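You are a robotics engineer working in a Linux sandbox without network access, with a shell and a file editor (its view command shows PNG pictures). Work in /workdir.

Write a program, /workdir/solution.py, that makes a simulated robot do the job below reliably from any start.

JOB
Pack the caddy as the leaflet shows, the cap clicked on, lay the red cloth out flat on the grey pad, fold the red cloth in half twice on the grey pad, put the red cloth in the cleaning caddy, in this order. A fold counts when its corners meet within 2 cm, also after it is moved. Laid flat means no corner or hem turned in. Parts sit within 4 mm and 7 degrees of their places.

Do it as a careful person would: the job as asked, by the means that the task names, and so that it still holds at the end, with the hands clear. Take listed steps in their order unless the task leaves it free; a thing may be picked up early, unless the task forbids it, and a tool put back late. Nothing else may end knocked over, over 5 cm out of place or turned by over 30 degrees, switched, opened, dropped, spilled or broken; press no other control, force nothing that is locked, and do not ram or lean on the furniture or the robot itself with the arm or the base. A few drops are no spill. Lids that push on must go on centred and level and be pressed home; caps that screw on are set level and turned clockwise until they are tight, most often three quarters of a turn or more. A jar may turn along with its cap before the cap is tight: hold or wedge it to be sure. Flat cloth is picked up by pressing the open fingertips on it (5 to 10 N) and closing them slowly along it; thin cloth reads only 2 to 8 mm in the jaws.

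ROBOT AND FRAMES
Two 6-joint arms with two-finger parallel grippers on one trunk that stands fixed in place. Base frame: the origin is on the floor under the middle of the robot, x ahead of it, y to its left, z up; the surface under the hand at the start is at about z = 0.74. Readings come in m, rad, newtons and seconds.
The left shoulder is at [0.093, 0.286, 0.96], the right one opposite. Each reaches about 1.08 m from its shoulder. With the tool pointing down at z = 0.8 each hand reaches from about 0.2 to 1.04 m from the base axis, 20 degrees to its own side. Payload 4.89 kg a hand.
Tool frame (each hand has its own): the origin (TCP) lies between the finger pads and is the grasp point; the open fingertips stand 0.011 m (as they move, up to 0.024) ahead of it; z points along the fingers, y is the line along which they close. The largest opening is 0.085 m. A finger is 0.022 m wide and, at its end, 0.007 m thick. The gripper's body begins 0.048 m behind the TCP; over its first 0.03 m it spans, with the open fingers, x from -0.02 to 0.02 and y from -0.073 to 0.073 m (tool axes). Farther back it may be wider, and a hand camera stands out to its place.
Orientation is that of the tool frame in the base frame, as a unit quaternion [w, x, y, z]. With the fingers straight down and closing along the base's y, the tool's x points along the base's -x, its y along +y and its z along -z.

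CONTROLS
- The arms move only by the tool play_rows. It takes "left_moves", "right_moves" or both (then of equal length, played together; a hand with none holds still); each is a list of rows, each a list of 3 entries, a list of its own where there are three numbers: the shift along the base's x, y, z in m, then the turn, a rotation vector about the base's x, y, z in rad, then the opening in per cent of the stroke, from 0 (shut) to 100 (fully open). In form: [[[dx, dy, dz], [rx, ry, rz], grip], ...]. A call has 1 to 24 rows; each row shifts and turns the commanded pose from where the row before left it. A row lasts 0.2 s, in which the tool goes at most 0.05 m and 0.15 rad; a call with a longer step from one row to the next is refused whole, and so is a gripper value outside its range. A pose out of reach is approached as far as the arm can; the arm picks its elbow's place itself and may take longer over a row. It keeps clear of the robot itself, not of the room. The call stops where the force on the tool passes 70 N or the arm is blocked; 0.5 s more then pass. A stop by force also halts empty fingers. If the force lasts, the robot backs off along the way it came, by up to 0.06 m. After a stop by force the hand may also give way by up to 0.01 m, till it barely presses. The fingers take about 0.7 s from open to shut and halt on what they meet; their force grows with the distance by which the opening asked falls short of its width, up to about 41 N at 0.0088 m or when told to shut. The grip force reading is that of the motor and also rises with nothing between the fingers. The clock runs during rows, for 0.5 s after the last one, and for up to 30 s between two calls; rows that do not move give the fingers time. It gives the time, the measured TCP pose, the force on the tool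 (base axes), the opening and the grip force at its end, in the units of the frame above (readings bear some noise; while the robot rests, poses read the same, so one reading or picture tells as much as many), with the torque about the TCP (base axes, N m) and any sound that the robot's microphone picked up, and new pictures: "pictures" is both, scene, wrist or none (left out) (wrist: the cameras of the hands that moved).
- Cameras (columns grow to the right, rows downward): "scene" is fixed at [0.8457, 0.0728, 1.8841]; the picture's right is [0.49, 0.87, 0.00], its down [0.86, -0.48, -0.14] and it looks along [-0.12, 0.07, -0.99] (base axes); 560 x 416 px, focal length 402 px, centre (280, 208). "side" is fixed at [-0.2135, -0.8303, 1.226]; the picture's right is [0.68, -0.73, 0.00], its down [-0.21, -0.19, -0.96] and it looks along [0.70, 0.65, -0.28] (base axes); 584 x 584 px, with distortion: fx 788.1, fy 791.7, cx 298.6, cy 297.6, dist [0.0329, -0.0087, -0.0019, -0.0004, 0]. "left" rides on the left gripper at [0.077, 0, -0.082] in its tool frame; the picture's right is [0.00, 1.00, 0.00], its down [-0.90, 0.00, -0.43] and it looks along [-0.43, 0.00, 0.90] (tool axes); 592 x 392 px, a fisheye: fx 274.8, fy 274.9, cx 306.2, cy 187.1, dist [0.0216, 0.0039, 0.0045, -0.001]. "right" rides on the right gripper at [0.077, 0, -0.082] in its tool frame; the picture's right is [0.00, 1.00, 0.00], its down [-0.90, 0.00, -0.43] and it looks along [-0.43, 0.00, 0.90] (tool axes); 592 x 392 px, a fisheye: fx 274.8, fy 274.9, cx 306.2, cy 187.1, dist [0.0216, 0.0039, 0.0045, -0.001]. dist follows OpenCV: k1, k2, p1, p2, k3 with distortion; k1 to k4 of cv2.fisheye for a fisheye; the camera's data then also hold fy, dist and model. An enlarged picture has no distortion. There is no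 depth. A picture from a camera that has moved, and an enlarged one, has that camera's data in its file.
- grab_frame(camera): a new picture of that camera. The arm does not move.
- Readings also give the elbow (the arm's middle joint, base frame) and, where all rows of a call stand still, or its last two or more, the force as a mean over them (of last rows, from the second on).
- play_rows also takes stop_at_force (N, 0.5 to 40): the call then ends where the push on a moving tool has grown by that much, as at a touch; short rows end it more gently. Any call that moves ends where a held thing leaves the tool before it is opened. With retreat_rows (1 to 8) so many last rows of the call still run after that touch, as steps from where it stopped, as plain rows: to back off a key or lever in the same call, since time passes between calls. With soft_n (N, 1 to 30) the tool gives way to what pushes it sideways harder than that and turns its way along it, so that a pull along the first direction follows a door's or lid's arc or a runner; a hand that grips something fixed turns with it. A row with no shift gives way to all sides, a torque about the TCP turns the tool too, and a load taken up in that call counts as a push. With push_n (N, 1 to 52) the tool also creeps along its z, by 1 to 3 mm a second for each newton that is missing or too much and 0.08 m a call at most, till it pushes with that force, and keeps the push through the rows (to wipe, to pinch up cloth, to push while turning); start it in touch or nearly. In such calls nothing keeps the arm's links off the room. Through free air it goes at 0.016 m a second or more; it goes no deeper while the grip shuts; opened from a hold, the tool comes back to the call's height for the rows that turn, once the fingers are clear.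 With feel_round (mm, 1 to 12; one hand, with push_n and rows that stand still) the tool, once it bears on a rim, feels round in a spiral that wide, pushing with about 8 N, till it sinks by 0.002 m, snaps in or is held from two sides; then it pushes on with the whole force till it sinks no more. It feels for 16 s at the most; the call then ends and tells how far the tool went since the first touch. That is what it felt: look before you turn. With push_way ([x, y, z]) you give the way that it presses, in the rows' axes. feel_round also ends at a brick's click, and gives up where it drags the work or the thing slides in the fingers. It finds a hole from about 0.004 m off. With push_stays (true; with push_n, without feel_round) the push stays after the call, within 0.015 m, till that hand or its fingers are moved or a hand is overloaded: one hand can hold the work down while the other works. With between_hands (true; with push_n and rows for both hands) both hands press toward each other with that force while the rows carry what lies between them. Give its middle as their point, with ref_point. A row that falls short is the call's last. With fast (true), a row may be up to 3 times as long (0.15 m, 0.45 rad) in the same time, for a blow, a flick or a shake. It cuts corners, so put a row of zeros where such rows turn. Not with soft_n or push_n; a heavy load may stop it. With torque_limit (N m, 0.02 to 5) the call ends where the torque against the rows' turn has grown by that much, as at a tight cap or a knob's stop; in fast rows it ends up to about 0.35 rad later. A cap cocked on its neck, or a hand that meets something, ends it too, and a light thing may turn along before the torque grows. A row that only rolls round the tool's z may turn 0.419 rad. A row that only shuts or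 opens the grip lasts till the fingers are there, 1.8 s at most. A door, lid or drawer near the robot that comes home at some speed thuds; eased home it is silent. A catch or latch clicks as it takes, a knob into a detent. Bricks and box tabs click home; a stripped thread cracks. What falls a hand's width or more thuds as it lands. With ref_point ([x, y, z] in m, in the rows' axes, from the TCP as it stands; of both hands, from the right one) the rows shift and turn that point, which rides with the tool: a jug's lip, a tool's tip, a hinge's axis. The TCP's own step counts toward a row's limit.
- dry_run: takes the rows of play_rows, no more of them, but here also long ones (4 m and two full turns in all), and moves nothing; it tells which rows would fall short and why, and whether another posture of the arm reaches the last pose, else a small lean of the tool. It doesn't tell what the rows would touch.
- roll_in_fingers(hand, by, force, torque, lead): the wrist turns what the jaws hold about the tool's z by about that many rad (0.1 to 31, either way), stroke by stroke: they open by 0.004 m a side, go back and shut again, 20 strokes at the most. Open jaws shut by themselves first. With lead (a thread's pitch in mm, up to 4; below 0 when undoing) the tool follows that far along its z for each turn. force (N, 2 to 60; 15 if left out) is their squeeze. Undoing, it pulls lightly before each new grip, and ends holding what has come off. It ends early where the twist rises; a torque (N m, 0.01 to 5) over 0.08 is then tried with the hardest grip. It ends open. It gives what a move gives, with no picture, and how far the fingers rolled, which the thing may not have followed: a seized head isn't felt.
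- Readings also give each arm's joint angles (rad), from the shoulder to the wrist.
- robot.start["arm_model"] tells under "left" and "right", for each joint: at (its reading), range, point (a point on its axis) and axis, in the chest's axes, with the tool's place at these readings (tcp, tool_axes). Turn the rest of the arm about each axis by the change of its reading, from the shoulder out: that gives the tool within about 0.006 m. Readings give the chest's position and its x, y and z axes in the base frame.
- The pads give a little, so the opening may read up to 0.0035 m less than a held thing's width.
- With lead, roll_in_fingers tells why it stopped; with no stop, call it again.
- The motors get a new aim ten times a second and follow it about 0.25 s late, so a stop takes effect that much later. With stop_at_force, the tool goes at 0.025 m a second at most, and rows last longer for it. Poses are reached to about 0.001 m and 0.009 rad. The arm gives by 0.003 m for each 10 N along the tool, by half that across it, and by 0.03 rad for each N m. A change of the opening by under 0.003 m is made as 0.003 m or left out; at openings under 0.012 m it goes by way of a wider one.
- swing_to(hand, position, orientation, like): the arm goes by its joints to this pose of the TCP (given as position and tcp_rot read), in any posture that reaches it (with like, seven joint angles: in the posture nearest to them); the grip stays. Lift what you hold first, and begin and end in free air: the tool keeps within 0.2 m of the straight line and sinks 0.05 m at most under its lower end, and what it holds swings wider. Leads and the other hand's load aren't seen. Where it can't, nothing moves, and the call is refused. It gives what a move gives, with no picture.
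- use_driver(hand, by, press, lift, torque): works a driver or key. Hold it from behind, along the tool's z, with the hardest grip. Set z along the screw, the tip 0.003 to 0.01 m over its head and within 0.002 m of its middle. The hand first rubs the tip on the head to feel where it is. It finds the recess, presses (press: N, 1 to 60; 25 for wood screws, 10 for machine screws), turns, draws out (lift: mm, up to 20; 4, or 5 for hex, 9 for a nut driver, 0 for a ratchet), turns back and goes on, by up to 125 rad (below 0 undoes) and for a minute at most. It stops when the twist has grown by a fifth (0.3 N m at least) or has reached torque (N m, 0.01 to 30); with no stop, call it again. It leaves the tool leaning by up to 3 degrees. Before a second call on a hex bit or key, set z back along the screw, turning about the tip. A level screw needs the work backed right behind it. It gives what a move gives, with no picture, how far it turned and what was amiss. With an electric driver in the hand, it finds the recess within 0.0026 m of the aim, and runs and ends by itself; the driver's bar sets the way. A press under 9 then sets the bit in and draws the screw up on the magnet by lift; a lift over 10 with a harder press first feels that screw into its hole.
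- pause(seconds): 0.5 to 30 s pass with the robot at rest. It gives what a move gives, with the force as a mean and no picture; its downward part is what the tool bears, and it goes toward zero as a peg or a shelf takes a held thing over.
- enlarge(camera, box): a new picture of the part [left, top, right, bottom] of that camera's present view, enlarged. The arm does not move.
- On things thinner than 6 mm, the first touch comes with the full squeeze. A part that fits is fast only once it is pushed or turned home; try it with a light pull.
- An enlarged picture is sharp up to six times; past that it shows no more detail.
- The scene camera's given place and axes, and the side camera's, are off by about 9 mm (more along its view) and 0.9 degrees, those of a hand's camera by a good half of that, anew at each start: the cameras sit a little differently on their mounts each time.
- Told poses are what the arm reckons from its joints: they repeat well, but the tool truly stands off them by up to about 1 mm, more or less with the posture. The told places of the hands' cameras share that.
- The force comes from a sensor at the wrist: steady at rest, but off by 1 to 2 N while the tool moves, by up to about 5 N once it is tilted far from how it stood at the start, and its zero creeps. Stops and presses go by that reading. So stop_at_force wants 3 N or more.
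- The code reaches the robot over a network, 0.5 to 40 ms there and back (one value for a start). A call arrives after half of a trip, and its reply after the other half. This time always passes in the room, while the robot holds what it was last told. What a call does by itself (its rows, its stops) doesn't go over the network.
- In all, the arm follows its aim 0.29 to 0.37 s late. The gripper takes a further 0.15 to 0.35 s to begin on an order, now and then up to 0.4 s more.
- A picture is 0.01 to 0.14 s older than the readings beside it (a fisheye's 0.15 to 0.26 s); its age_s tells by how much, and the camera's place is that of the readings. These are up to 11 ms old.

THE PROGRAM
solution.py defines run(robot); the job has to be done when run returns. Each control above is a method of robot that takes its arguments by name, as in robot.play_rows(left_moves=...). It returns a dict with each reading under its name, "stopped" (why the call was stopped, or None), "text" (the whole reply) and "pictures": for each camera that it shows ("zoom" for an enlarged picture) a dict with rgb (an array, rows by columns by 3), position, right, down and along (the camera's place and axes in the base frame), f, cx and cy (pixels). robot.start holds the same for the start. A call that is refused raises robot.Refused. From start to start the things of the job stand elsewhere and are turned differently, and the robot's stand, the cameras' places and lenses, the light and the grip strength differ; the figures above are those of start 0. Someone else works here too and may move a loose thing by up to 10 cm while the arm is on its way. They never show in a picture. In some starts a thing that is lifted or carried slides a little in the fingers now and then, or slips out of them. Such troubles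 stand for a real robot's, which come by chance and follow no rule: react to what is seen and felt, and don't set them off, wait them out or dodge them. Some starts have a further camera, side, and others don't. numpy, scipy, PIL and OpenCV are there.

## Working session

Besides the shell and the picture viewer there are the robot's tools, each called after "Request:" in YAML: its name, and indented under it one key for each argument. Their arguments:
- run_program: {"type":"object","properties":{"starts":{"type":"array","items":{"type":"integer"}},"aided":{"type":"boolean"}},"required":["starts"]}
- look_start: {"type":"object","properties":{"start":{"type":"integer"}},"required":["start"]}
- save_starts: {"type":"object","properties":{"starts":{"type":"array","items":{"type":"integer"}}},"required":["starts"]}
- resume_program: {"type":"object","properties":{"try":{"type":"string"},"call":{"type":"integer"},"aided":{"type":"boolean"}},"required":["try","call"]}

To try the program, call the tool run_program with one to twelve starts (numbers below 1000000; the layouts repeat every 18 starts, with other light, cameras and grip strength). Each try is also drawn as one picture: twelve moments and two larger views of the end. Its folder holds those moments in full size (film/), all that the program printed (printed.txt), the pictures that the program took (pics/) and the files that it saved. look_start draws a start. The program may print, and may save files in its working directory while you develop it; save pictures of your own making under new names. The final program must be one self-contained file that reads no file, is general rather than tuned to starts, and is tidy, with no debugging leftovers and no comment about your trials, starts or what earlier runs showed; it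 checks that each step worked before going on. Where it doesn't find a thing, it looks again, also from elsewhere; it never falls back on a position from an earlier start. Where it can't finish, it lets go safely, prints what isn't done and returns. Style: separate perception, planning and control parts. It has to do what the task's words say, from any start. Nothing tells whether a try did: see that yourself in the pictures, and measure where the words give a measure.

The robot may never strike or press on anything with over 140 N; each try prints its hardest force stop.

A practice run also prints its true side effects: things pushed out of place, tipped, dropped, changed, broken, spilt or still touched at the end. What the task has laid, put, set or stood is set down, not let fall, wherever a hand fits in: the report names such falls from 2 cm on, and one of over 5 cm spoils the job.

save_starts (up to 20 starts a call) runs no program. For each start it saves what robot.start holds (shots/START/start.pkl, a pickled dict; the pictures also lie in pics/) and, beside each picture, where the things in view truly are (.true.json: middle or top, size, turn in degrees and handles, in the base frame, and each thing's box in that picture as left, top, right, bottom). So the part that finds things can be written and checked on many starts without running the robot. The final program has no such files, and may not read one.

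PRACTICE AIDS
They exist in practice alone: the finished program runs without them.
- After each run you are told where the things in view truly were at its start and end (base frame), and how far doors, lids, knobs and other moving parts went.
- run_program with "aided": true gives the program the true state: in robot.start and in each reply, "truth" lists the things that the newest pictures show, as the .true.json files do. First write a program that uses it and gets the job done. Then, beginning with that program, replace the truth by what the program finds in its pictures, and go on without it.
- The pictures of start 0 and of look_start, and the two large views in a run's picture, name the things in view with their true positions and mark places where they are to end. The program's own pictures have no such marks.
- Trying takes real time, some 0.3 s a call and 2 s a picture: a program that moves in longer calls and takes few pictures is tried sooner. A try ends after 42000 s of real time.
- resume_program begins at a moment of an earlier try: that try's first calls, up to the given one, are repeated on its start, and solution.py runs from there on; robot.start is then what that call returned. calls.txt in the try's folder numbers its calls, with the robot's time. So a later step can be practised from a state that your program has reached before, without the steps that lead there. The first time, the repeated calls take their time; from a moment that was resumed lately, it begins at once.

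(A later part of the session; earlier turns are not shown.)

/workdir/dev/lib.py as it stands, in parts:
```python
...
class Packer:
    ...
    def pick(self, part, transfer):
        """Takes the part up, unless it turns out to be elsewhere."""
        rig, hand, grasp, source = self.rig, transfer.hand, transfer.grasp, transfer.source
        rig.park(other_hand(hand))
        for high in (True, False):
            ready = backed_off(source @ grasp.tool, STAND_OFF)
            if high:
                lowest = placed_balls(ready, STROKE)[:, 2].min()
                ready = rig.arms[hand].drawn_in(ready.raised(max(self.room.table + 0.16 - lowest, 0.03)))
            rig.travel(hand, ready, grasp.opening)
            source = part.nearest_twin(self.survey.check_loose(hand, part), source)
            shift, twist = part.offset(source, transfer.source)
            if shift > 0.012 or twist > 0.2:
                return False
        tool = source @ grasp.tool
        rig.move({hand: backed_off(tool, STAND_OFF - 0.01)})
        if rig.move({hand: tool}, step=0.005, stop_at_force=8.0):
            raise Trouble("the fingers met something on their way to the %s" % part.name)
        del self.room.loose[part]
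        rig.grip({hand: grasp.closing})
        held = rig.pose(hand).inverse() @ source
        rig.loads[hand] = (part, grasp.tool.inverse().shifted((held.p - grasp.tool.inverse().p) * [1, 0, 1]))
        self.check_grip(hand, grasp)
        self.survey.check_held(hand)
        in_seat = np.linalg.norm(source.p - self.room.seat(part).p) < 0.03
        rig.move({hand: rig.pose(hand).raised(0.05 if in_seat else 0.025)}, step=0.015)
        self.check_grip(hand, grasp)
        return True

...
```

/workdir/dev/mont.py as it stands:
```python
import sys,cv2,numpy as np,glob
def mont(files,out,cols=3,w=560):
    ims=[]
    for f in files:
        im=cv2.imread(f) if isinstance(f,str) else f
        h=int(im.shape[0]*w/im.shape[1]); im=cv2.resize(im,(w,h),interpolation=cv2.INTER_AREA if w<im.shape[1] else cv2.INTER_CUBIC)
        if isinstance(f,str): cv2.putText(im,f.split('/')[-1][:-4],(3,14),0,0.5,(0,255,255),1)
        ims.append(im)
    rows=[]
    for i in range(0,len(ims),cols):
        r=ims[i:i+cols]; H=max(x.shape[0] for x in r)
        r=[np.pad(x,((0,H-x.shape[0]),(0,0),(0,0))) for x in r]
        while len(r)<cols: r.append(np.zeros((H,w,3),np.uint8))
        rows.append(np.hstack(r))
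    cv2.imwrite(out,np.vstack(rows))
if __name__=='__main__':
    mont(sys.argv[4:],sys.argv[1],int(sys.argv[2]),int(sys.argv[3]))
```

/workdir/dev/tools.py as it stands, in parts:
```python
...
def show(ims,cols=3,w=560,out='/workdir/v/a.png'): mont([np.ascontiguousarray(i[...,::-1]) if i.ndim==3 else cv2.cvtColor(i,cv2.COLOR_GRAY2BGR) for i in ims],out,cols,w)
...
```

Request:
run_program:
  starts: [0,3,4,5,6,7,8,9,10,11,12,13]
  aided: true

```text
start 0: the program ran to its end; ended at 475 s after 312 calls; force stops 0; side effects: none; picture: runs/010_start0/film.png
truly, at the start (base frame, m): mister bottle middle [0.941, 0.324, 0.803], turned 94.0 degrees; felt eraser middle [1.09, 0.382, 0.782], turned -89.0 degrees; dusting brush middle [0.65, 0.346, 0.748], turned 19.0 degrees; mister cap middle [0.953, 0.391, 0.756], turned -151.0 degrees; red cloth middle [0.791, 0.266, 0.763], its own corners [[0.757, 0.362, 0.745], [0.829, 0.303, 0.746], [0.745, 0.141, 0.745], [0.738, 0.3, 0.745]], 21% lying open; grey pad top [0.78, 0.015, 0.744], turned -90.0 degrees; cleaning caddy top [0.739, -0.295, 0.746], turned -90.0 degrees; cleaning caddy middle [0.77, -0.295, 0.761], turned -90.0 degrees
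truly, at the end (base frame, m): mister bottle middle [0.874, -0.227, 0.811], turned 120.0 degrees; felt eraser middle [0.876, -0.299, 0.79], turned 90.0 degrees; dusting brush middle [0.634, 0.295, 0.748], turned 22.0 degrees; mister cap middle [0.874, -0.227, 0.864], turned -136.0 degrees; red cloth middle [0.791, 0.266, 0.763], its own corners [[0.757, 0.362, 0.745], [0.829, 0.303, 0.746], [0.745, 0.141, 0.745], [0.738, 0.3, 0.745]], 21% lying open; grey pad top [0.78, 0.015, 0.744], turned -90.0 degrees; cleaning caddy top [0.739, -0.295, 0.746], turned -90.0 degrees

start 3: the program ran to its end; ended at 857 s after 591 calls; force stops 0; side effects: none; picture: runs/010_start3/film.png
truly, at the start (base frame, m): mister bottle middle [0.936, 0.342, 0.803], turned -80.0 degrees; felt eraser middle [0.865, 0.233, 0.782], turned -20.0 degrees; dusting brush middle [0.635, 0.234, 0.748], turned 0.0 degrees; mister cap middle [0.938, 0.273, 0.756], turned 91.0 degrees; red cloth middle [0.752, 0.245, 0.761], its own corners [[0.73, 0.343, 0.741], [0.803, 0.286, 0.745], [0.703, 0.123, 0.745], [0.709, 0.281, 0.741]], 24% lying open; grey pad top [0.78, -0.035, 0.744], turned -90.0 degrees; cleaning caddy top [0.739, -0.345, 0.746], turned -90.0 degrees
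truly, at the end (base frame, m): mister bottle middle [0.876, -0.276, 0.811], turned 123.0 degrees; felt eraser middle [0.876, -0.348, 0.79], turned -90.0 degrees; dusting brush middle [0.876, -0.417, 0.816], turned 90.0 degrees; mister cap middle [0.876, -0.276, 0.864], turned 116.0 degrees; red cloth middle [0.752, 0.246, 0.761], its own corners [[0.73, 0.343, 0.741], [0.803, 0.286, 0.745], [0.703, 0.123, 0.745], [0.709, 0.281, 0.741]], 23% lying open; grey pad top [0.78, -0.035, 0.744], turned -90.0 degrees; cleaning caddy top [0.739, -0.345, 0.746], turned -90.0 degrees; cleaning caddy middle [0.77, -0.345, 0.761], turned -90.0 degrees

start 4: the program ran to its end; ended at 891 s after 620 calls; force stops 0; side effects: none; picture: runs/010_start4/film.png
truly, at the start (base frame, m): mister bottle middle [0.999, 0.258, 0.803], turned 115.0 degrees; felt eraser middle [0.88, 0.371, 0.782], turned 124.0 degrees; dusting brush middle [0.647, 0.316, 0.748], turned 2.0 degrees; mister cap middle [0.874, 0.462, 0.756], turned 97.0 degrees; red cloth middle [0.792, 0.27, 0.763], its own corners [[0.771, 0.365, 0.745], [0.838, 0.308, 0.743], [0.728, 0.152, 0.745], [0.765, 0.315, 0.785]], 16% lying open; grey pad top [0.78, 0.015, 0.744], turned -90.0 degrees; cleaning caddy top [0.739, -0.295, 0.746], turned -90.0 degrees; cleaning caddy middle [0.77, -0.295, 0.761], turned -90.0 degrees
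truly, at the end (base frame, m): mister bottle middle [0.875, -0.227, 0.811], turned 117.0 degrees; felt eraser middle [0.876, -0.298, 0.79], turned -90.0 degrees; dusting brush middle [0.831, -0.369, 0.787], turned -180.0 degrees; mister cap middle [0.875, -0.227, 0.864], turned 121.0 degrees; red cloth middle [0.782, 0.268, 0.758], its own corners [[0.775, 0.373, 0.741], [0.838, 0.308, 0.744], [0.727, 0.15, 0.745], [0.715, 0.303, 0.747]], 23% lying open; grey pad top [0.78, 0.015, 0.744], turned -90.0 degrees; cleaning caddy top [0.739, -0.295, 0.746], turned -90.0 degrees; cleaning caddy middle [0.77, -0.295, 0.761], turned -90.0 degrees

start 5: the program ran to its end; ended at 505 s after 336 calls; force stops 0; side effects: none; picture: runs/010_start5/film.png
truly, at the start (base frame, m): mister bottle middle [0.967, 0.272, 0.803], turned -65.0 degrees; felt eraser middle [0.939, 0.184, 0.782], turned 85.0 degrees; dusting brush middle [0.707, 0.253, 0.748], turned -3.0 degrees; mister cap middle [0.895, 0.136, 0.756], turned 79.0 degrees; red cloth middle [0.798, 0.196, 0.758], its own corners [[0.782, 0.296, 0.741], [0.85, 0.235, 0.748], [0.751, 0.074, 0.745], [0.76, 0.241, 0.743]], 24% lying open; grey pad top [0.83, -0.085, 0.744], turned -90.0 degrees; cleaning caddy top [0.789, -0.395, 0.746], turned -90.0 degrees; cleaning caddy middle [0.82, -0.395, 0.761], turned -90.0 degrees
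truly, at the end (base frame, m): mister bottle middle [0.926, -0.327, 0.811], turned 157.0 degrees; felt eraser middle [0.926, -0.398, 0.79], turned -90.0 degrees; dusting brush middle [0.713, 0.255, 0.748], turned 0.0 degrees; mister cap middle [0.926, -0.327, 0.864], turned 117.0 degrees; red cloth middle [0.798, 0.196, 0.758], its own corners [[0.782, 0.296, 0.741], [0.85, 0.235, 0.748], [0.751, 0.074, 0.745], [0.76, 0.24, 0.743]], 23% lying open; grey pad top [0.83, -0.085, 0.744], turned -90.0 degrees; cleaning caddy top [0.789, -0.395, 0.746], turned -90.0 degrees

start 6: the program ran to its end; ended at 842 s after 583 calls; force stops 0; side effects: none; picture: runs/010_start6/film.png
truly, at the start (base frame, m): mister bottle middle [0.945, 0.193, 0.803], turned -67.0 degrees; felt eraser middle [0.959, 0.279, 0.782], turned -77.0 degrees; dusting brush middle [0.708, 0.223, 0.748], turned 1.0 degrees; mister cap middle [0.919, 0.388, 0.756], turned 164.0 degrees; red cloth middle [0.85, 0.258, 0.76], its own corners [[0.792, 0.339, 0.741], [0.877, 0.307, 0.749], [0.859, 0.12, 0.741], [0.786, 0.29, 0.745]], 26% lying open; grey pad top [0.83, -0.085, 0.744], turned -90.0 degrees; cleaning caddy top [0.789, -0.395, 0.746], turned -90.0 degrees; cleaning caddy middle [0.82, -0.395, 0.761], turned -90.0 degrees
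truly, at the end (base frame, m): mister bottle middle [0.926, -0.326, 0.811], turned 32.0 degrees; felt eraser middle [0.926, -0.397, 0.79], turned 90.0 degrees; dusting brush middle [0.925, -0.467, 0.816], turned 90.0 degrees; mister cap middle [0.926, -0.326, 0.864], turned 101.0 degrees; red cloth middle [0.85, 0.258, 0.76], its own corners [[0.792, 0.339, 0.741], [0.877, 0.307, 0.749], [0.859, 0.12, 0.741], [0.786, 0.29, 0.745]], 26% lying open; grey pad top [0.83, -0.085, 0.744], turned -90.0 degrees; cleaning caddy top [0.789, -0.395, 0.746], turned -90.0 degrees; cleaning caddy middle [0.82, -0.395, 0.761], turned -90.0 degrees

start 7: the program ran to its end; ended at 490 s after 323 calls; force stops 0; side effects: none; picture: runs/010_start7/film.png
truly, at the start (base frame, m): mister bottle middle [0.86, 0.266, 0.803], turned 30.0 degrees; felt eraser middle [0.989, 0.389, 0.782], turned -93.0 degrees; dusting brush middle [0.661, 0.312, 0.748], turned 9.0 degrees; mister cap middle [0.877, 0.404, 0.756], turned 154.0 degrees; red cloth middle [0.764, 0.298, 0.761], its own corners [[0.737, 0.383, 0.741], [0.808, 0.341, 0.748], [0.71, 0.19, 0.746], [0.729, 0.348, 0.743]], 23% lying open; grey pad top [0.78, 0.015, 0.744], turned -90.0 degrees; cleaning caddy top [0.739, -0.295, 0.746], turned -90.0 degrees; cleaning caddy middle [0.77, -0.295, 0.761], turned -90.0 degrees
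truly, at the end (base frame, m): mister bottle middle [0.875, -0.227, 0.811], turned 69.0 degrees; felt eraser middle [0.875, -0.299, 0.79], turned 90.0 degrees; dusting brush middle [0.656, 0.313, 0.748], turned 7.0 degrees; mister cap middle [0.875, -0.227, 0.864], turned -176.0 degrees; red cloth middle [0.764, 0.299, 0.76], its own corners [[0.737, 0.383, 0.741], [0.808, 0.341, 0.748], [0.71, 0.19, 0.745], [0.728, 0.349, 0.743]], 23% lying open; grey pad top [0.78, 0.015, 0.744], turned -90.0 degrees; cleaning caddy top [0.739, -0.295, 0.746], turned -90.0 degrees

start 8: the program ran to its end; ended at 1742 s after 890 calls; force stops 0; side effects: none; picture: runs/010_start8/film.png
truly, at the start (base frame, m): mister bottle middle [0.982, 0.238, 0.803], turned -127.0 degrees; felt eraser middle [0.891, 0.192, 0.782], turned -32.0 degrees; dusting brush middle [0.643, 0.287, 0.748], turned 11.0 degrees; mister cap middle [0.912, 0.309, 0.756], turned -84.0 degrees; red cloth middle [0.76, 0.238, 0.76], its own corners [[0.737, 0.321, 0.741], [0.808, 0.281, 0.748], [0.702, 0.123, 0.745], [0.725, 0.29, 0.743]], 25% lying open; grey pad top [0.78, -0.035, 0.744], turned -90.0 degrees; cleaning caddy top [0.739, -0.345, 0.746], turned -90.0 degrees
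truly, at the end (base frame, m): mister bottle middle [0.878, -0.275, 0.811], turned 57.0 degrees; felt eraser middle [0.878, -0.347, 0.79], turned -90.0 degrees; dusting brush middle [0.681, 0.005, 0.752], turned 60.0 degrees; mister cap middle [0.878, -0.275, 0.864], turned -54.0 degrees; red cloth middle [0.76, 0.238, 0.76], its own corners [[0.737, 0.321, 0.741], [0.808, 0.281, 0.748], [0.702, 0.123, 0.745], [0.725, 0.29, 0.743]], 25% lying open; grey pad top [0.78, -0.035, 0.744], turned -90.0 degrees; cleaning caddy top [0.742, -0.345, 0.746], turned -90.0 degrees; cleaning caddy middle [0.773, -0.345, 0.761], turned -90.0 degrees; caddy leaflet middle [1.134, -0.001, 0.873], turned -90.0 degrees

start 9: the program ran to its end; ended at 379 s after 265 calls; force stops 0; side effects: none; picture: runs/010_start9/film.png
truly, at the start (base frame, m): mister bottle middle [0.864, 0.343, 0.803], turned -60.0 degrees; felt eraser middle [0.842, 0.197, 0.782], turned 113.0 degrees; dusting brush middle [0.662, 0.276, 0.748], turned -7.0 degrees; mister cap middle [1.002, 0.327, 0.756], turned -127.0 degrees; red cloth middle [0.768, 0.305, 0.764], its own corners [[0.742, 0.409, 0.749], [0.796, 0.337, 0.746], [0.712, 0.2, 0.741], [0.725, 0.36, 0.756]], 24% lying open; grey pad top [0.78, -0.035, 0.744], turned -90.0 degrees; cleaning caddy top [0.739, -0.345, 0.746], turned -90.0 degrees; cleaning caddy middle [0.77, -0.345, 0.761], turned -90.0 degrees
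truly, at the end (base frame, m): mister bottle middle [0.874, -0.277, 0.811], turned -51.0 degrees; felt eraser middle [0.875, -0.349, 0.79], turned 90.0 degrees; dusting brush middle [0.875, -0.418, 0.816], turned 90.0 degrees; mister cap middle [0.874, -0.277, 0.864], turned -128.0 degrees; red cloth middle [0.768, 0.305, 0.764], its own corners [[0.743, 0.409, 0.749], [0.796, 0.337, 0.746], [0.712, 0.2, 0.741], [0.725, 0.36, 0.756]], 24% lying open; grey pad top [0.78, -0.035, 0.744], turned -90.0 degrees; cleaning caddy top [0.739, -0.345, 0.746], turned -90.0 degrees

start 10: the program ran to its end; ended at 731 s after 547 calls; force stops 0; side effects: none; picture: runs/010_start10/film.png
truly, at the start (base frame, m): mister bottle middle [0.904, 0.381, 0.803], turned -39.0 degrees; felt eraser middle [1.005, 0.337, 0.782], turned 83.0 degrees; dusting brush middle [0.634, 0.266, 0.748], turned 2.0 degrees; mister cap middle [0.741, 0.447, 0.756], turned -2.0 degrees; red cloth middle [0.806, 0.258, 0.763], its own corners [[0.811, 0.343, 0.742], [0.863, 0.288, 0.743], [0.719, 0.168, 0.745], [0.787, 0.323, 0.743]], 24% lying open; grey pad top [0.78, 0.015, 0.744], turned -90.0 degrees; cleaning caddy top [0.739, -0.295, 0.746], turned -90.0 degrees; cleaning caddy middle [0.77, -0.295, 0.761], turned -90.0 degrees
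truly, at the end (base frame, m): mister bottle middle [0.876, -0.226, 0.811], turned -14.0 degrees; felt eraser middle [0.875, -0.298, 0.79], turned -90.0 degrees; dusting brush middle [0.875, -0.368, 0.816], turned 90.0 degrees; mister cap middle [0.876, -0.226, 0.864], turned 67.0 degrees; red cloth middle [0.806, 0.258, 0.763], its own corners [[0.811, 0.343, 0.742], [0.863, 0.288, 0.743], [0.719, 0.168, 0.745], [0.787, 0.323, 0.743]], 24% lying open; grey pad top [0.78, 0.015, 0.744], turned -90.0 degrees; cleaning caddy top [0.739, -0.295, 0.746], turned -90.0 degrees; cleaning caddy middle [0.77, -0.295, 0.761], turned -90.0 degrees

start 11: the program ran to its end; ended at 347 s after 249 calls; force stops 0; side effects: none; picture: runs/010_start11/film.png
truly, at the start (base frame, m): mister bottle middle [0.923, 0.381, 0.803], turned -102.0 degrees; felt eraser middle [0.848, 0.353, 0.782], turned -20.0 degrees; dusting brush middle [0.648, 0.343, 0.748], turned 10.0 degrees; mister cap middle [0.951, 0.454, 0.756], turned 2.0 degrees; red cloth middle [0.761, 0.42, 0.761], its own corners [[0.736, 0.497, 0.741], [0.81, 0.466, 0.748], [0.704, 0.312, 0.741], [0.726, 0.472, 0.756]], 24% lying open; grey pad top [0.78, 0.065, 0.744], turned -90.0 degrees; cleaning caddy top [0.739, -0.245, 0.746], turned -90.0 degrees; cleaning caddy middle [0.77, -0.245, 0.761], turned -90.0 degrees
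truly, at the end (base frame, m): mister bottle middle [0.874, -0.177, 0.811], turned -71.0 degrees; felt eraser middle [0.875, -0.249, 0.79], turned -90.0 degrees; dusting brush middle [0.875, -0.317, 0.816], turned -91.0 degrees; mister cap middle [0.874, -0.177, 0.864], turned 18.0 degrees; red cloth middle [0.761, 0.42, 0.761], its own corners [[0.736, 0.497, 0.741], [0.81, 0.466, 0.748], [0.704, 0.312, 0.741], [0.726, 0.472, 0.756]], 24% lying open; grey pad top [0.78, 0.065, 0.744], turned -90.0 degrees; cleaning caddy top [0.739, -0.245, 0.746], turned -90.0 degrees; cleaning caddy middle [0.77, -0.245, 0.761], turned -90.0 degrees

start 12: the program ran to its end; ended at 554 s after 358 calls; force stops 0; side effects: none; picture: runs/010_start12/film.png
truly, at the start (base frame, m): mister bottle middle [0.935, 0.408, 0.803], turned 85.0 degrees; felt eraser middle [0.944, 0.192, 0.782], turned -40.0 degrees; dusting brush middle [0.67, 0.219, 0.748], turned -2.0 degrees; mister cap middle [0.855, 0.239, 0.756], turned 142.0 degrees; red cloth middle [0.763, 0.275, 0.763], its own corners [[0.725, 0.362, 0.741], [0.812, 0.322, 0.746], [0.712, 0.166, 0.741], [0.714, 0.314, 0.741]], 21% lying open; grey pad top [0.78, -0.035, 0.744], turned -90.0 degrees; cleaning caddy top [0.739, -0.345, 0.746], turned -90.0 degrees
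truly, at the end (base frame, m): mister bottle middle [1.071, -0.262, 0.761], turned 93.0 degrees; felt eraser middle [0.944, 0.192, 0.782], turned -40.0 degrees; dusting brush middle [0.67, 0.219, 0.748], turned -2.0 degrees; mister cap middle [1.124, -0.259, 0.761], turned -87.0 degrees; red cloth middle [0.764, 0.275, 0.762], its own corners [[0.725, 0.362, 0.741], [0.812, 0.322, 0.746], [0.712, 0.166, 0.741], [0.714, 0.314, 0.741]], 21% lying open; grey pad top [0.78, -0.035, 0.744], turned -90.0 degrees; cleaning caddy top [0.738, -0.345, 0.746], turned -90.0 degrees

start 13: the program ran to its end; ended at 670 s after 388 calls; force stops 0; side effects: none; picture: runs/010_start13/film.png
truly, at the start (base frame, m): mister bottle middle [0.846, 0.19, 0.803], turned -123.0 degrees; felt eraser middle [0.95, 0.264, 0.782], turned 72.0 degrees; dusting brush middle [0.652, 0.276, 0.748], turned 16.0 degrees; mister cap middle [0.962, 0.385, 0.756], turned 24.0 degrees; red cloth middle [0.777, 0.235, 0.761], its own corners [[0.769, 0.342, 0.743], [0.82, 0.262, 0.749], [0.714, 0.131, 0.745], [0.745, 0.286, 0.745]], 23% lying open; grey pad top [0.78, -0.035, 0.744], turned -90.0 degrees; cleaning caddy top [0.739, -0.345, 0.746], turned -90.0 degrees; cleaning caddy middle [0.77, -0.345, 0.761], turned -90.0 degrees
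truly, at the end (base frame, m): mister bottle middle [0.876, -0.277, 0.811], turned -67.0 degrees; felt eraser middle [0.876, -0.349, 0.79], turned -90.0 degrees; dusting brush middle [0.876, -0.416, 0.816], turned 90.0 degrees; mister cap middle [0.876, -0.277, 0.864], turned 123.0 degrees; red cloth middle [0.777, 0.235, 0.761], its own corners [[0.769, 0.342, 0.743], [0.82, 0.262, 0.749], [0.714, 0.131, 0.745], [0.745, 0.286, 0.745]], 23% lying open; grey pad top [0.78, -0.035, 0.744], turned -90.0 degrees; cleaning caddy top [0.739, -0.345, 0.746], turned -90.0 degrees
```

```bash
cd /workdir; for s in 0 3 4 5 6 7 8 9 10 11 12 13; do echo "== $s: $(grep -E 'CHECKPOINT' runs/010_start$s/log.txt | awk '{printf "%s %s; ",$2,$4}') rims $(grep -c 'at rim' runs/010_start$s/log.txt)"; grep -E "TROUBLE|Error" runs/010_start$s/log.txt | cut -c9-100 | sed 's/stopped in row [0-9]* //' | uniq -c | head -8; done
```

```text
== 0: begin 58.2; bottle 96.3; cap 158.4; eraser 238.7;  rims 0
      9 the fingers do not hold the dusting brush
== 3: begin 57.0; bottle 129.9; cap 195.3; eraser 270.0;  rims 4
      1 (left hand): the held thing left the tool; the commanded pose is now the m
      1 the dusting brush does not go into its place
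      8 the dusting brush is not to be seen
== 4: begin 59.7; bottle 97.0; cap 158.5; eraser 236.0;  rims 4
      3 the dusting brush does not go into its place
      1 (right hand): the held thing left the tool; the commanded pose is now the m
      6 the dusting brush is not to be seen
== 5: begin 53.9; bottle 126.2; cap 182.3; eraser 260.8;  rims 0
     10 the fingers do not hold the dusting brush
== 6: begin 57.7; bottle 136.8; cap 226.1; eraser 307.1;  rims 0
      9 the dusting brush is not to be seen
== 7: begin 57.2; bottle 94.8; cap 157.8; eraser 235.8;  rims 0
     10 the fingers do not hold the dusting brush
== 8: begin 58.1; bottle 132.7; cap 196.2; eraser 446.0;  rims 39
      1 (left hand): the held thing left the tool; the commanded pose is now the me
      1 the felt eraser does not go into its place
      8 the dusting brush does not go into its place
      1 the fingers do not hold the dusting brush
      1 the dusting brush does not go into its place
== 9: begin 58.2; bottle 215.3; cap 283.4; eraser 330.3; brush 374.5;  rims 1
      1 the mister bottle does not go into its place
== 10: begin 58.6; bottle 99.7; cap 164.2; eraser 241.3;  rims 0
      9 the dusting brush is not to be seen
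== 11: begin 59.6; bottle 95.6; cap 157.5; eraser 230.0;  rims 0
      1 (right hand): the held thing left the tool; the commanded pose is now the 
      1 the dusting brush is not to be seen
== 12: begin 59.2; bottle 144.0;  rims 5
      1 the mister cap does not go into its place
      8 no hand can take the mister cap where it is
== 13: begin 58.6; bottle 100.4; cap 232.6; eraser 314.1; brush 665.6;  rims 8
      1 (left hand): the held thing left the tool; the commanded pose is now the me
      2 the dusting brush does not go into its place
      1 (right hand): the held thing left the tool; the commanded pose is now the m
```

```bash
cd /workdir; f(){ awk "/CHECKPOINT $2/{f=1} f" runs/010_start$1/log.txt | sed 's/the commanded pose.*line//; s/stopped in row//; s/the force on the tool changed by as much as was asked//; s/stop_at_force/saf/' | cut -c1-190 | sed -n "$3"; echo; }; f 0 eraser '4,14p'; f 5 eraser '4,14p';  f 10 eraser '4,34p'; f 12 bottle '8,75p'
```

```text
overview caddy err [-0.6 -1.4 -0.6] yaw -0.2/-90.0 heap (array([0.7766, 0.2438, 0.7692]), array([0.1084, 0.0409, 0.03  ])) 
    dusting brush err [ 0.6  1.6 -0.8] tilt 90.0/90
dusting brush right [0.6506 0.3476 0.7472] [ 0.8741 -0.3688  0.8149] 4.6 0.035 -0.001
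    t251.7 22  r [0.6761 0.2739 0.9074] gap 54.9 gf 0 F [ 1.2 -0.5  0.8]  
  check dusting brush 0.84 err [ 1.   1.2 -1. ] tilt 90.0/90
  joint 2 err [ 0.7  1.4 -0.2] tilt 89.9/90
    t255.0 3  r [0.6747 0.2741 0.819 ] gap 54.9 gf 0 F [ 1.1 -0.6  1.7]  
  check dusting brush 0.81 err [0.4 1.5 0.2] tilt 89.9/90
  joint 3 err [0.7 1.4 0.6] tilt 89.8/90
    t257.0 1  r [0.6729 0.2796 0.8121] gap 54.9 gf 0 F [ 1.7 -0.7  1.2]  
    t260.1 12 {'saf': 8.0} r [0.6613 0.316  0.7668] gap 54.9 gf 0 F [ 1.  -0.2  1.2]  

overview caddy err [-0.7 -1.1  0. ] yaw -0.1/-90.0 heap (array([0.7825, 0.1725, 0.77  ]), array([0.115, 0.045, 0.03 ])) 
    dusting brush err [ 1.5  1.6 -0. ] tilt 90.0/90
dusting brush right [0.7085 0.2546 0.748 ] [ 0.9242 -0.4683  0.8155] 4.9 0.035 -0.001
    t273.2 20  r [0.7039 0.1766 0.909 ] gap 55.2 gf 0 F [-1.5  0.7 -1.6]  
  check dusting brush 0.86 err [-0.1  0.3  0.1] tilt 90.0/90
  joint 2 err [0.4 0.8 3.2] tilt 90.0/90
    t276.5 3  r [0.702  0.1769 0.8228] gap 55.2 gf 0 F [-0.5 -0.6 -1.6]  
  check dusting brush 0.82 err [0.7 0.9 3.6] tilt 90.0/90
  joint 3 err [0.5 0.8 4.7] tilt 89.9/90
    t278.4 1  r [0.7032 0.1828 0.8163] gap 55.2 gf 0 F [-1.1  0.7 -1.2]  
    t281.5 12 {'saf': 8.0} r [0.7057 0.221  0.7713] gap 55.2 gf 0 F [-1.4 -0.2 -1.6]  

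overview caddy err [ 1.  -0.2 -0.1] yaw 0.3/-90.0 heap (array([0.7791, 0.2451, 0.7693]), array([0.1121, 0.052 , 0.03  ])) 
    dusting brush err [-1.1  1.6 -0.6] tilt 90.0/90
dusting brush right [0.6329 0.2676 0.7474] [ 0.8764 -0.3667  0.8154] 4.7 0.035 -0.001
    t253.0 20  r [0.6355 0.1899 0.9076] gap 55.6 gf 0 F [0.  1.5 1.1]  
  check dusting brush 0.87 err [-0.3  0.9 -0.7] tilt 90.0/90
  joint 2 err [-0.9  1.4 -0.8] tilt 89.9/90
    t255.6 3  r [0.6366 0.1892 0.8185] gap 55.6 gf 0 F [-0.3  2.1  1.5]  
  check dusting brush 0.88 err [-0.4  1.  -1. ] tilt 89.9/90
  joint 3 err [-0.9  1.3 -0.6] tilt 89.7/90
    t257.7 1  r [0.6355 0.1957 0.8116] gap 55.6 gf 0 F [0.  1.6 1.4]  
    t261.0 13 {'saf': 8.0} r [0.6339 0.235  0.7663] gap 55.6 gf 0 F [-0.3  1.7  1.9]  
    t262.5 1  r [0.6339 0.235  0.7663] gap 38.0 gf 40 F [0.1 2.  2.4]  
  held dusting brush 58 prior err [-1.2  1.3 -0.6] tilt 89.7/90
    t264.7 2  r [0.634  0.2352 0.7912] gap 38.0 gf 39 F [0.1 2.1 0.4]  
    t270.3 25  r [ 0.858  -0.3663  0.9104] gap 38.0 gf 40 F [-0.9 -0.1 -1.4]  
    t271.2 25  r [ 0.8577 -0.3661  0.8994] gap 38.0 gf 39 F [-0.4 -0.3 -0.7]  
  held dusting brush 59 prior err [-1.7  0.9 -1. ] tilt 0.3/0
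  caddy 0.96 err [-0.7  0.3 -0.7] yaw 0.4/-90.0
    t273.5 2  r [ 0.8564 -0.3663  0.8864] gap 38.0 gf 39 F [-0.6 -0.2 -0.6]  
  at over seat off [ 0.442  -0.1977 39.1737] T [-0.01, -0.06, 0.12]
    t277.0 9 {'saf': 4.0} r [ 0.8559 -0.3664  0.8726] gap 38.0 gf 40 F [-0.1  0.1 -0.6]  
    t278.9 5 {'saf': 12.0} r [ 0.8559 -0.3664  0.853 ] gap 38.0 gf 39 F [-0.6  0.  -0.6]  
    t280.9 7 {'saf': 8.0} r [ 0.8558 -0.3664  0.8467] gap 38.0 gf 40 F [-1.5 -0.1  4.6]  
  at down seat off [-0.2162 -0.3401 -0.4604] T [0.03, -0.1, 0.14]
    t282.6 1  r [ 0.8557 -0.3664  0.8467] gap 49.7 gf 0 F [-0.2 -0.8 -0.2]  
    t284.1 4  r [ 0.803  -0.3669  0.8879] gap 49.7 gf 0 F [ 0.  -0.2 -0.7]  
  caddy 0.87 err [-0.5  0.1 -0.8] yaw 0.4/-90.0
  seated dusting brush 0.54 [-1.9851 -0.5302 -0.044 ] 0.049 err [-1.9  1.4 -1.3] tilt 2.8/0
    t288.2 11  r [ 0.4493 -0.4991  1.0499] gap 49.7 gf 0 F [0.1 0.4 0.4]  
overview caddy err [ 0.9 -0.1 -0.1] yaw 0.2/-90.0 heap (array([0.7771, 0.2431, 0.7693]), array([0.1092, 0.0515, 0.03  ]))
    t292.3 8  l [0.6607 0.3176 1.0372] gap 44.7 gf 0 F [-0.2  1.7  0.1]  

    dusting brush err [ 0.   1.9 -1.9] tilt 90.0/90 
    mister cap err [-0.6  2.1 -1.9] tilt 0.0/0
mister cap right [0.8544 0.2411 0.7541] [ 0.8742 -0.2755  0.8614] 4.4 0.029 0.008
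    t157.2 22  r [0.8223 0.1958 0.9065] gap 48.8 gf 0 F [-0.6 -0.6 -0.4]  
  check mister cap 0.97 err [ 0.4  2.3 -1.9] tilt 0.0/0
  joint 2 err [ 0.1  2.2 -2.3] tilt 0.0/0
    t159.8 3  r [0.8229 0.1972 0.8216] gap 49.2 gf 0 F [-0.7 -0.6 -0.2]  
  check mister cap 0.97 err [ 0.5  2.1 -2.3] tilt 0.0/0
  joint 3 err [ 0.3  2.2 -2.4] tilt 0.0/0
    t162.1 1  r [0.8263 0.2021 0.8131] gap 48.8 gf 0 F [-1.1 -0.2  0. ]  
    t165.4 13 {'saf': 8.0} r [0.8503 0.2336 0.7671] gap 48.8 gf 0 F [-0.8 -0.8  0. ]  
    t166.9 1  r [0.8504 0.2332 0.7681] gap 29.2 gf 34 F [-0.9 -0.4 -0.1]  
  held mister cap 37 prior err [ 0.9  0.8 -3.4] tilt 0.1/0
    t170.0 2  r [0.8505 0.2334 0.7926] gap 28.8 gf 26 F [-0.7 -0.8 -1.1]  
    t174.3 17  r [ 0.8754 -0.2843  0.9267] gap 28.8 gf 26 F [ 0.4  2.6 12.3]  
  held mister cap 38 prior err [-0.   1.8 28.3] tilt 0.3/1
  caddy 0.61 err [ 0.7  1.5 -1.6] yaw 0.3/-90.0
    t176.8 2  r [ 0.8765 -0.2847  0.9116] gap 28.8 gf 26 F [-1.9 -1.7 10.1]  
  at over seat off [ 0.0462  0.2877 30.7743] T [-0.07, 0.02, 0.04]
    t179.7 9 {'saf': 4.0} r [ 0.8766 -0.284   0.902 ] gap 28.8 gf 26 F [-0.4 -0.3  2.5] STOP  7 (right hand): ; the commanded pose now lies on the row's lin 
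  at rim seat off [-0.2595  0.0475 25.067 ] T [-0.14, -0.01, 0.02]
    t197.1 2 {'push_n': 9.0, 'feel_round': 3.0} r [ 0.8748 -0.285   0.9017] gap 28.8 gf 26 F [1.5 0.1 8.2]  ['the right tool went since the first touch: [-0.0019, -0.0009, 0.0]']
  at felt seat off [-1.9638 -0.9169 24.7731] T [0.02, -0.09, 0.01]
    t198.5 2  r [ 0.8739 -0.285   0.9096] gap 28.8 gf 26 F [ 0.6 -0.3  0.3]  
    t199.5 1  r [ 0.8765 -0.2842  0.9212] gap 28.8 gf 26 F [ 0.2 -0.2  0.7]  
  held mister cap 40 prior err [-0.   1.9 21.7] tilt 0.2/1
  caddy 0.6 err [ 0.7  1.6 -1. ] yaw 0.4/-90.0
    t201.8 2  r [ 0.8768 -0.2836  0.9113] gap 28.8 gf 26 F [-0.5 -0.1  2.2]  
  at over seat off [ 0.0744  0.0589 30.95  ] T [-0.11, 0.03, 0.07]
    t205.2 9 {'saf': 4.0} r [ 0.8764 -0.284   0.9017] gap 28.8 gf 26 F [-0.2  0.   2.3] STOP  9 (right hand): ; the commanded pose now lies on the row's lin 
  at rim seat off [-0.2256 -0.2411 24.15  ] T [-0.13, -0.01, 0.03]
    t222.5 2 {'push_n': 9.0, 'feel_round': 3.0} r [ 0.8741 -0.2848  0.9015] gap 28.8 gf 25 F [2.2 0.4 8. ]  ['the right tool went since the first touch: [-0.0023, -0.001, 0.0002]']
  at felt seat off [-2.4104 -1.0648 23.9164] T [0.07, -0.05, 0.04]
    t223.9 5 {'saf': 12.0} r [ 0.8746 -0.2841  0.9003] gap 28.8 gf 26 F [1.3 0.2 3.5] STOP  4 (right hand): ; the commanded pose now lies on the row's lin ['heard: snap']
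    t225.5 18 {'saf': 8.0} r [ 0.8741 -0.2844  0.9004] gap 28.8 gf 26 F [1.3 0.2 1.6] STOP  5 (right hand): ; the commanded pose now lies on the row's lin 
  at down seat off [-2.3239 -0.5844 22.853 ] T [-0.02, -0.2, 0.01]
    t226.6 2  r [ 0.8734 -0.2842  0.9148] gap 28.8 gf 26 F [ 2.5 -0.1 -1.5]  
    t227.6 1  r [ 0.876  -0.2842  0.9218] gap 28.8 gf 26 F [ 1.3 -0.2 -0.9]  
  held mister cap 42 prior err [-0.6  1.9 22.3] tilt 0.3/1
  caddy 0.59 err [ 0.5  1.7 -0.7] yaw 0.3/-90.0
    t229.9 2  r [ 0.8767 -0.2838  0.9092] gap 28.8 gf 26 F [-0.1 -0.1 -0.3]  
  at over seat off [-0.0134 -0.0202 31.1741] T [-0.13, 0.02, 0.08]
    t233.3 9 {'saf': 4.0} r [ 0.8769 -0.2839  0.9007] gap 28.8 gf 26 F [-0.1  0.1  1.4] STOP  9 (right hand): ; the commanded pose now lies on the row's lin 
  at rim seat off [ 0.2513 -0.1239 22.9603] T [-0.13, -0.01, 0.05]
    t250.7 2 {'push_n': 9.0, 'feel_round': 3.0} r [ 0.8749 -0.2849  0.9   ] gap 28.8 gf 26 F [3.  0.1 5.4]  ['the right tool went since the first touch: [-0.002, -0.0009, -0.0001]']
  at felt seat off [-1.4054 -1.0808 22.2317] T [-0.11, -0.2, 0.08]
    t252.0 5 {'saf': 12.0} r [ 0.8748 -0.2848  0.8999] gap 28.8 gf 26 F [ 1.5 -0.2  1.5] STOP  4 (right hand): ; the commanded pose now lies on the row's lin 
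    t253.5 18 {'saf': 8.0} r [ 0.8746 -0.285   0.8999] gap 28.8 gf 26 F [1.1 0.1 1.6] STOP  5 (right hand): ; the commanded pose now lies on the row's lin 
  at down seat off [-1.8866 -1.1784 22.1615] T [-0.08, 0.03, 0.08]
    t254.7 2  r [ 0.8744 -0.2849  0.9154] gap 28.8 gf 26 F [ 2.2  0.2 -0.6]  
    t255.7 1  r [ 0.876  -0.284   0.9216] gap 28.8 gf 26 F [ 0.1 -0.3 -0.8]  
  held mister cap 44 prior err [-0.6  2.  21.1] tilt 0.2/0
  caddy 0.57 err [ 0.7  1.5 -0.6] yaw 0.4/-90.0
    t258.1 2  r [ 0.8765 -0.2838  0.9096] gap 28.8 gf 26 F [ 0.4  0.  -0.6]  
  at over seat off [-0.2894 -0.0733 31.6016] T [-0.13, -0.01, 0.03]
    t261.6 10 {'saf': 4.0} r [ 0.8769 -0.2839  0.9002] gap 28.8 gf 26 F [ 0.4 -0.3  1.4] STOP  10 (right hand): ; the commanded pose now lies on the row's li 
  at rim seat off [ 0.0349  0.022  22.3745] T [-0.11, 0.06, 0.07]
    t279.0 2 {'push_n': 9.0, 'feel_round': 3.0} r [ 0.875  -0.2845  0.9   ] gap 28.8 gf 26 F [2.9 0.8 5.5]  ['the right tool went since the first touch: [-0.002, -0.0007, -0.0002]']
  at felt seat off [-1.5254 -0.5678 22.1246] T [-0.03, -0.3, 0.06]
    t280.2 5 {'saf': 12.0} r [ 0.8745 -0.2835  0.8998] gap 28.8 gf 26 F [0.9 0.6 1.9] STOP  4 (right hand): ; the commanded pose now lies on the row's lin 
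    t281.7 18 {'saf': 8.0} r [ 0.8742 -0.2845  0.8997] gap 28.8 gf 26 F [0.8 0.4 2.1] STOP  5 (right hand): ; the commanded pose now lies on the row's lin 
  at down seat off [-2.4293 -0.5871 21.8288] T [-0.1, -0.02, 0.04]
    t282.9 2  r [ 0.874  -0.2843  0.9157] gap 28.8 gf 26 F [ 1.9 -0.5 -1.2]  
TROUBLE the mister cap does not go into its place
    t286.0 11  r [0.6875 0.0013 0.8031] gap 28.8 gf 26 F [ 1.7 -0.4  1.4]  
  held mister cap 46 prior err [-14.7   7.8  11.6] tilt 0.5/84
    t288.8 6 {'saf': 4.0} r [0.6878 0.0016 0.7883] gap 28.8 gf 26 F [ 1.2 -0.2  0.2] STOP  6 (right hand): ; the commanded pose now lies on the row's lin 
    t290.2 1  r [0.6878 0.0016 0.7884] gap 53.6 gf 0 F [1.7 0.2 1.4]  
```

```bash
cd /workdir; cat > dev/t_held.py <<'E'
from tools import *
ims=[]
for a in sys.argv[1:]:
    r,n=a.split(':'); d=pickle.load(open(f'/workdir/runs/{r}/held{int(n):03d}.pkl','rb'))
    im=d['pic']['rgb'].copy(); cv2.putText(im,a[4:],(5,25),0,0.8,(255,255,0),2); ims.append(im); print(a,d['truth'],d['gap'])
show(ims,4,400)
E
cd dev; python3 t_held.py 010_start12:37 010_start12:38 010_start12:40 010_start12:46 010_start10:58 010_start10:59; cd ..; for s in 0 3 4 5 6 7 8 9 10 11 12 13; do echo -n "$s: "; grep "held.*prior" runs/010_start$s/log.txt | sed 's/  held [a-z]* //; s/prior err//; s/tilt//; s/  */ /g' | head -16 | tr '\n' '|'; echo; done
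```

```text
010_start12:37 {'name': 'mister cap', 'centre': [0.855, 0.24, 0.757], 'size': [0.029, 0.029, 0.032], 'yaw': 142.0, 'tilt': 0, 'foot_top_z': [0.741, 0.773]} 0.0292
010_start12:38 {'name': 'mister cap', 'centre': [0.873, -0.277, 0.884], 'size': [0.029, 0.029, 0.032], 'yaw': -176.0, 'tilt': 1, 'foot_top_z': [0.868, 0.9]} 0.0288
010_start12:40 {'name': 'mister cap', 'centre': [0.874, -0.277, 0.885], 'size': [0.029, 0.029, 0.032], 'yaw': -176.0, 'tilt': 1, 'foot_top_z': [0.869, 0.902]} 0.0288
010_start12:46 {'name': 'mister cap', 'centre': [0.694, -0.002, 0.777], 'size': [0.029, 0.029, 0.032], 'yaw': -120.0, 'tilt': 84, 'foot_top_z': [0.758, 0.796]} 0.0288
010_start10:58 {'name': 'dusting brush', 'centre': [0.634, 0.266, 0.748], 'size': [0.038, 0.016, 0.135], 'yaw': 2.0, 'tilt': 90, 'foot_top_z': [0.74, 0.756]} 0.038
010_start10:59 {'name': 'dusting brush', 'centre': [0.878, -0.367, 0.868], 'size': [0.038, 0.016, 0.135], 'yaw': 90.0, 'tilt': 0, 'foot_top_z': [0.801, 0.936]} 0.038
0: bottle 19 [-0.4 -0.4 -0.5] 0.6/0|bottle 20 [-0.3 -0.6 -0.6] 0.3/1|cap 30 [-0.2 0.1 -1.9] 0.4/0|cap 31 [-0.5 -0.2 -2. ] 0.3/1|eraser 42 [ 2.5 -0.6 -2.2] 0.1/0|eraser 43 [ 2.3 -2.1 -1.9] 0.3/0|eraser 46 [-0.8 -1.3 -2.3] 0.3/0|eraser 47 [ 0.4 0.7 -1.3] 0.3/0|
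3: bottle 19 [1.2 1.8 1.2] 0.4/0|bottle 20 [0.5 0.8 0.4] 0.1/0|bottle 23 [ 1.3 0.3 -0.2] 0.1/0|bottle 24 [-0. -1.2 -0.7] 0.1/0|cap 36 [ 0.9 1.1 -0.3] 0.1/0|cap 37 [ 1.4 1.3 -0.3] 0.4/0|eraser 48 [0.3 0.8 0.3] 0.2/0|eraser 55 [ 0.5 0.3 -1. ] 0.1/0|eraser 56 [ 0.2 -1.5 -0.4] 0.3/1|brush 65 [-0.5 -0.8 2.5] 89.8/90|brush 66 [-4.7 -0.1 0.9] 0.3/2|brush 68 [-5.6 -0.3 -0.1] 0.1/3|brush 70 [-6.1 -0. -0.2] 0.6/3|brush 72 [-4.9 -0.6 -2.2] 0.4/2|brush 74 [-3. 0.8 4.7] 89.7/88|brush 80 [ 0.6 -0.3 0.5] 89.9/90|
4: bottle 20 [-1. 1.1 -0. ] 0.5/0|bottle 21 [-1.2 1.5 0.2] 0.4/0|cap 31 [-0.2 1.1 -1.9] 0.5/0|cap 32 [-0.2 0.6 -2.1] 0.3/1|eraser 43 [0.8 0.7 0.4] 0.4/0|eraser 44 [ 0.6 -0.6 1.1] 0.4/1|eraser 47 [-1. -0.3 -1.8] 0.1/0|eraser 48 [ 0.2 2.1 -2. ] 0.5/1|brush 57 [1.2 1.9 5. ] 89.9/90|brush 58 [-3.9 1.7 -0.7] 0.2/1|brush 60 [ -3.8 0.2 -13.2] 0.1/2|brush 62 [ -4.3 0.2 -13.1] 0.1/1|brush 64 [ -4.1 0.5 -13.3] 0.3/2|brush 66 [-11.9 8.4 4. ] 89.9/89|brush 72 [-1.5 1.3 4.1] 89.7/90|brush 73 [-3.3 0.5 -0.8] 0.2/0|
5: bottle 18 [ 0.2 -0.4 3.6] 0.5/0|bottle 19 [-0.3 0.1 3.6] 0.3/1|bottle 22 [-0.3 0.6 0.3] 0.5/0|bottle 23 [0.1 0.4 0.4] 0.2/1|cap 33 [0.3 0.9 0.4] 0.3/0|cap 34 [-0.4 0.9 0.6] 0.4/1|eraser 45 [ 2.2 -0.1 -3.5] 0.4/0|eraser 46 [ 0.8 -1.3 -2.6] 0.3/1|eraser 49 [-0.9 -0.4 -1. ] 0.1/0|eraser 50 [-0.4 1.6 -0.8] 0.2/0|
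6: bottle 18 [-1. -2.2 2.8] 0.6/0|bottle 19 [-0.2 -0.8 3.3] 0.2/1|bottle 22 [-0.2 0. 1.5] 0.0/0|bottle 23 [-0.5 0.5 1.7] 0.4/1|cap 35 [ 0.3 -1.4 2.7] 0.3/0|cap 36 [-0.7 -1.2 0.4] 0.1/1|cap 39 [ 0.1 -0.2 0.7] 0.5/0|cap 40 [-0.6 -0.7 0.5] 0.3/0|eraser 51 [-0.7 0.6 1.1] 0.1/0|eraser 52 [ 0.7 -0.5 1.8] 0.3/0|eraser 55 [-0.9 0.4 0.1] 0.4/0|eraser 56 [-0.1 0.6 1.5] 0.4/0|brush 65 [0.6 0.9 0.7] 89.5/90|brush 66 [-0.4 0.5 -0.8] 0.2/1|
7: bottle 20 [-0.2 0.9 1.6] 0.1/0|bottle 21 [-0.5 -0.6 2.3] 0.3/0|cap 31 [ 0.2 0.3 -0.7] 0.4/0|cap 32 [-0. 0.2 -0.2] 0.4/1|eraser 43 [-2.5 0.4 1.5] 0.5/0|eraser 44 [-2.5 0.8 1.6] 0.4/1|eraser 47 [-0.4 -0.1 0.3] 0.6/0|eraser 48 [ 1.1 -0.2 0.6] 0.2/1|
8: bottle 19 [-0.4 1.1 2.3] 0.4/0|bottle 20 [ 1.3 -0. 2.4] 0.3/1|bottle 23 [ 0.4 -0.6 0.1] 0.1/0|bottle 24 [-0. -1.2 0.8] 0.3/0|cap 36 [0.2 2.3 0.3] 0.4/0|cap 37 [-1.1 0.8 0.8] 0.4/2|eraser 48 [ 0.9 1.2 -2.1] 0.4/0|eraser 55 [ 0.7 -0.4 -0.1] 89.7/90|eraser 56 [ 0.7 -0.1 0.4] 0.2/180|eraser 59 [0.4 0.7 0.1] 0.3/180|eraser 60 [-0.2 -3.1 8.1] 0.2/177|eraser 62 [ 0.5 -2.5 7.7] 0.2/177|eraser 64 [ 0.2 -3.3 8.2] 0.3/177|eraser 66 [ 0. -2.7 7.9] 0.1/176|eraser 68 [2.9 1.9 8. ] 0.3/176|eraser 75 [ 0.8 0.4 -0.2] 0.2/180|
9: bottle 20 [-0.3 -0.8 1.7] 0.6/0|bottle 21 [0.7 0.4 1.8] 0.1/1|bottle 24 [-1. 0.4 0.5] 0.2/0|bottle 25 [-0.5 2.3 24.9] 0.1/2|bottle 27 [-0.4 1.9 22.3] 0.4/0|bottle 29 [-0.5 1.6 20.2] 0.2/0|bottle 31 [-0.5 1.6 19.2] 0.3/1|bottle 35 [-0.9 1.1 17.5] 0.4/0|bottle 44 [-0.5 1.1 1.3] 0.3/0|bottle 45 [-0.8 0.7 1.1] 0.2/0|cap 55 [-0.8 1. 0.2] 0.2/0|cap 56 [-0.8 0.9 -0.2] 0.3/0|eraser 66 [-2.2 1.4 -0.9] 0.4/2|eraser 67 [-1.3 1.3 -0.3] 0.2/1|brush 76 [-1.6 0.5 2.3] 89.9/90|brush 77 [-2.2 1. 0.7] 0.1/0|
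10: bottle 20 [0. 0.7 2.4] 0.3/0|bottle 21 [-0.7 0.3 2.6] 0.4/1|cap 32 [-0.4 -0. -0.9] 0.2/0|cap 33 [ 0. -0.6 -0.9] 0.5/1|eraser 44 [-2. -0. 0.8] 0.5/0|eraser 45 [-1.7 1.4 1.2] 0.1/0|eraser 48 [-0.5 0.7 -0.4] 0.3/0|eraser 49 [-0.7 1.3 -1. ] 0.3/0|brush 58 [-1.2 1.3 -0.6] 89.7/90|brush 59 [-1.7 0.9 -1. ] 0.3/0|
11: bottle 19 [-0.5 -0.6 2.1] 0.4/0|bottle 20 [-1.1 -0.5 2. ] 0.3/1|cap 30 [-0.5 -0.3 0.9] 0.3/0|cap 31 [-0.3 -0.6 0.3] 0.3/0|eraser 42 [-1.1 0.1 -0.5] 0.5/0|eraser 43 [-1.2 -0.2 -0.9] 0.2/0|eraser 46 [-1.2 0.1 -1. ] 0.2/0|eraser 47 [ 0.1 1.1 -1.7] 0.3/0|brush 56 [-0.9 0.9 3.2] 89.7/90|brush 61 [-0.8 2.7 -0.1] 89.8/90|brush 62 [-0.3 0.5 -1.9] 0.1/0|
12: bottle 20 [-0.7 1.6 -0.1] 0.2/0|bottle 21 [ 1. 0.6 -0.2] 0.3/1|bottle 24 [-1.3 0.1 -1.3] 0.3/0|bottle 25 [-0.3 0.6 1.4] 0.1/4|cap 37 [ 0.9 0.8 -3.4] 0.1/0|cap 38 [-0. 1.8 28.3] 0.3/1|cap 40 [-0. 1.9 21.7] 0.2/1|cap 42 [-0.6 1.9 22.3] 0.3/1|cap 44 [-0.6 2. 21.1] 0.2/0|cap 46 [-14.7 7.8 11.6] 0.5/84|cap 54 [-5.9 3.5 -5.7] 89.8/90|cap 55 [ 6.5 -0.2 -5.5] 0.2/179|
13: bottle 20 [0.3 0.4 1.1] 0.2/0|bottle 21 [0.2 0. 1.4] 0.1/1|cap 31 [-0.4 0.7 -1.1] 0.3/0|cap 38 [0.1 0.6 3.2] 89.9/89|cap 39 [ 0.1 -0.2 1.9] 90.0/90|cap 42 [ 1.9 -1.8 0.4] 90.0/89|cap 43 [ 0.7 -0.3 -1.5] 0.1/1|eraser 54 [ 3.3 -1. -2.8] 0.5/0|eraser 55 [ 2.1 -1.3 1.9] 0.1/2|eraser 58 [-0. -1.2 -0.6] 0.4/0|eraser 59 [-0.2 -0.2 -1.3] 0.1/0|brush 68 [ 0.4 -0.1 4. ] 90.0/90|brush 69 [-3.4 0.5 0.8] 0.2/1|brush 71 [-3. 0.1 -0.4] 0.5/1|brush 73 [-3.6 0.1 -2.1] 0.1/2|brush 75 [-3.9 -0.6 -3.4] 0.5/1|
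```

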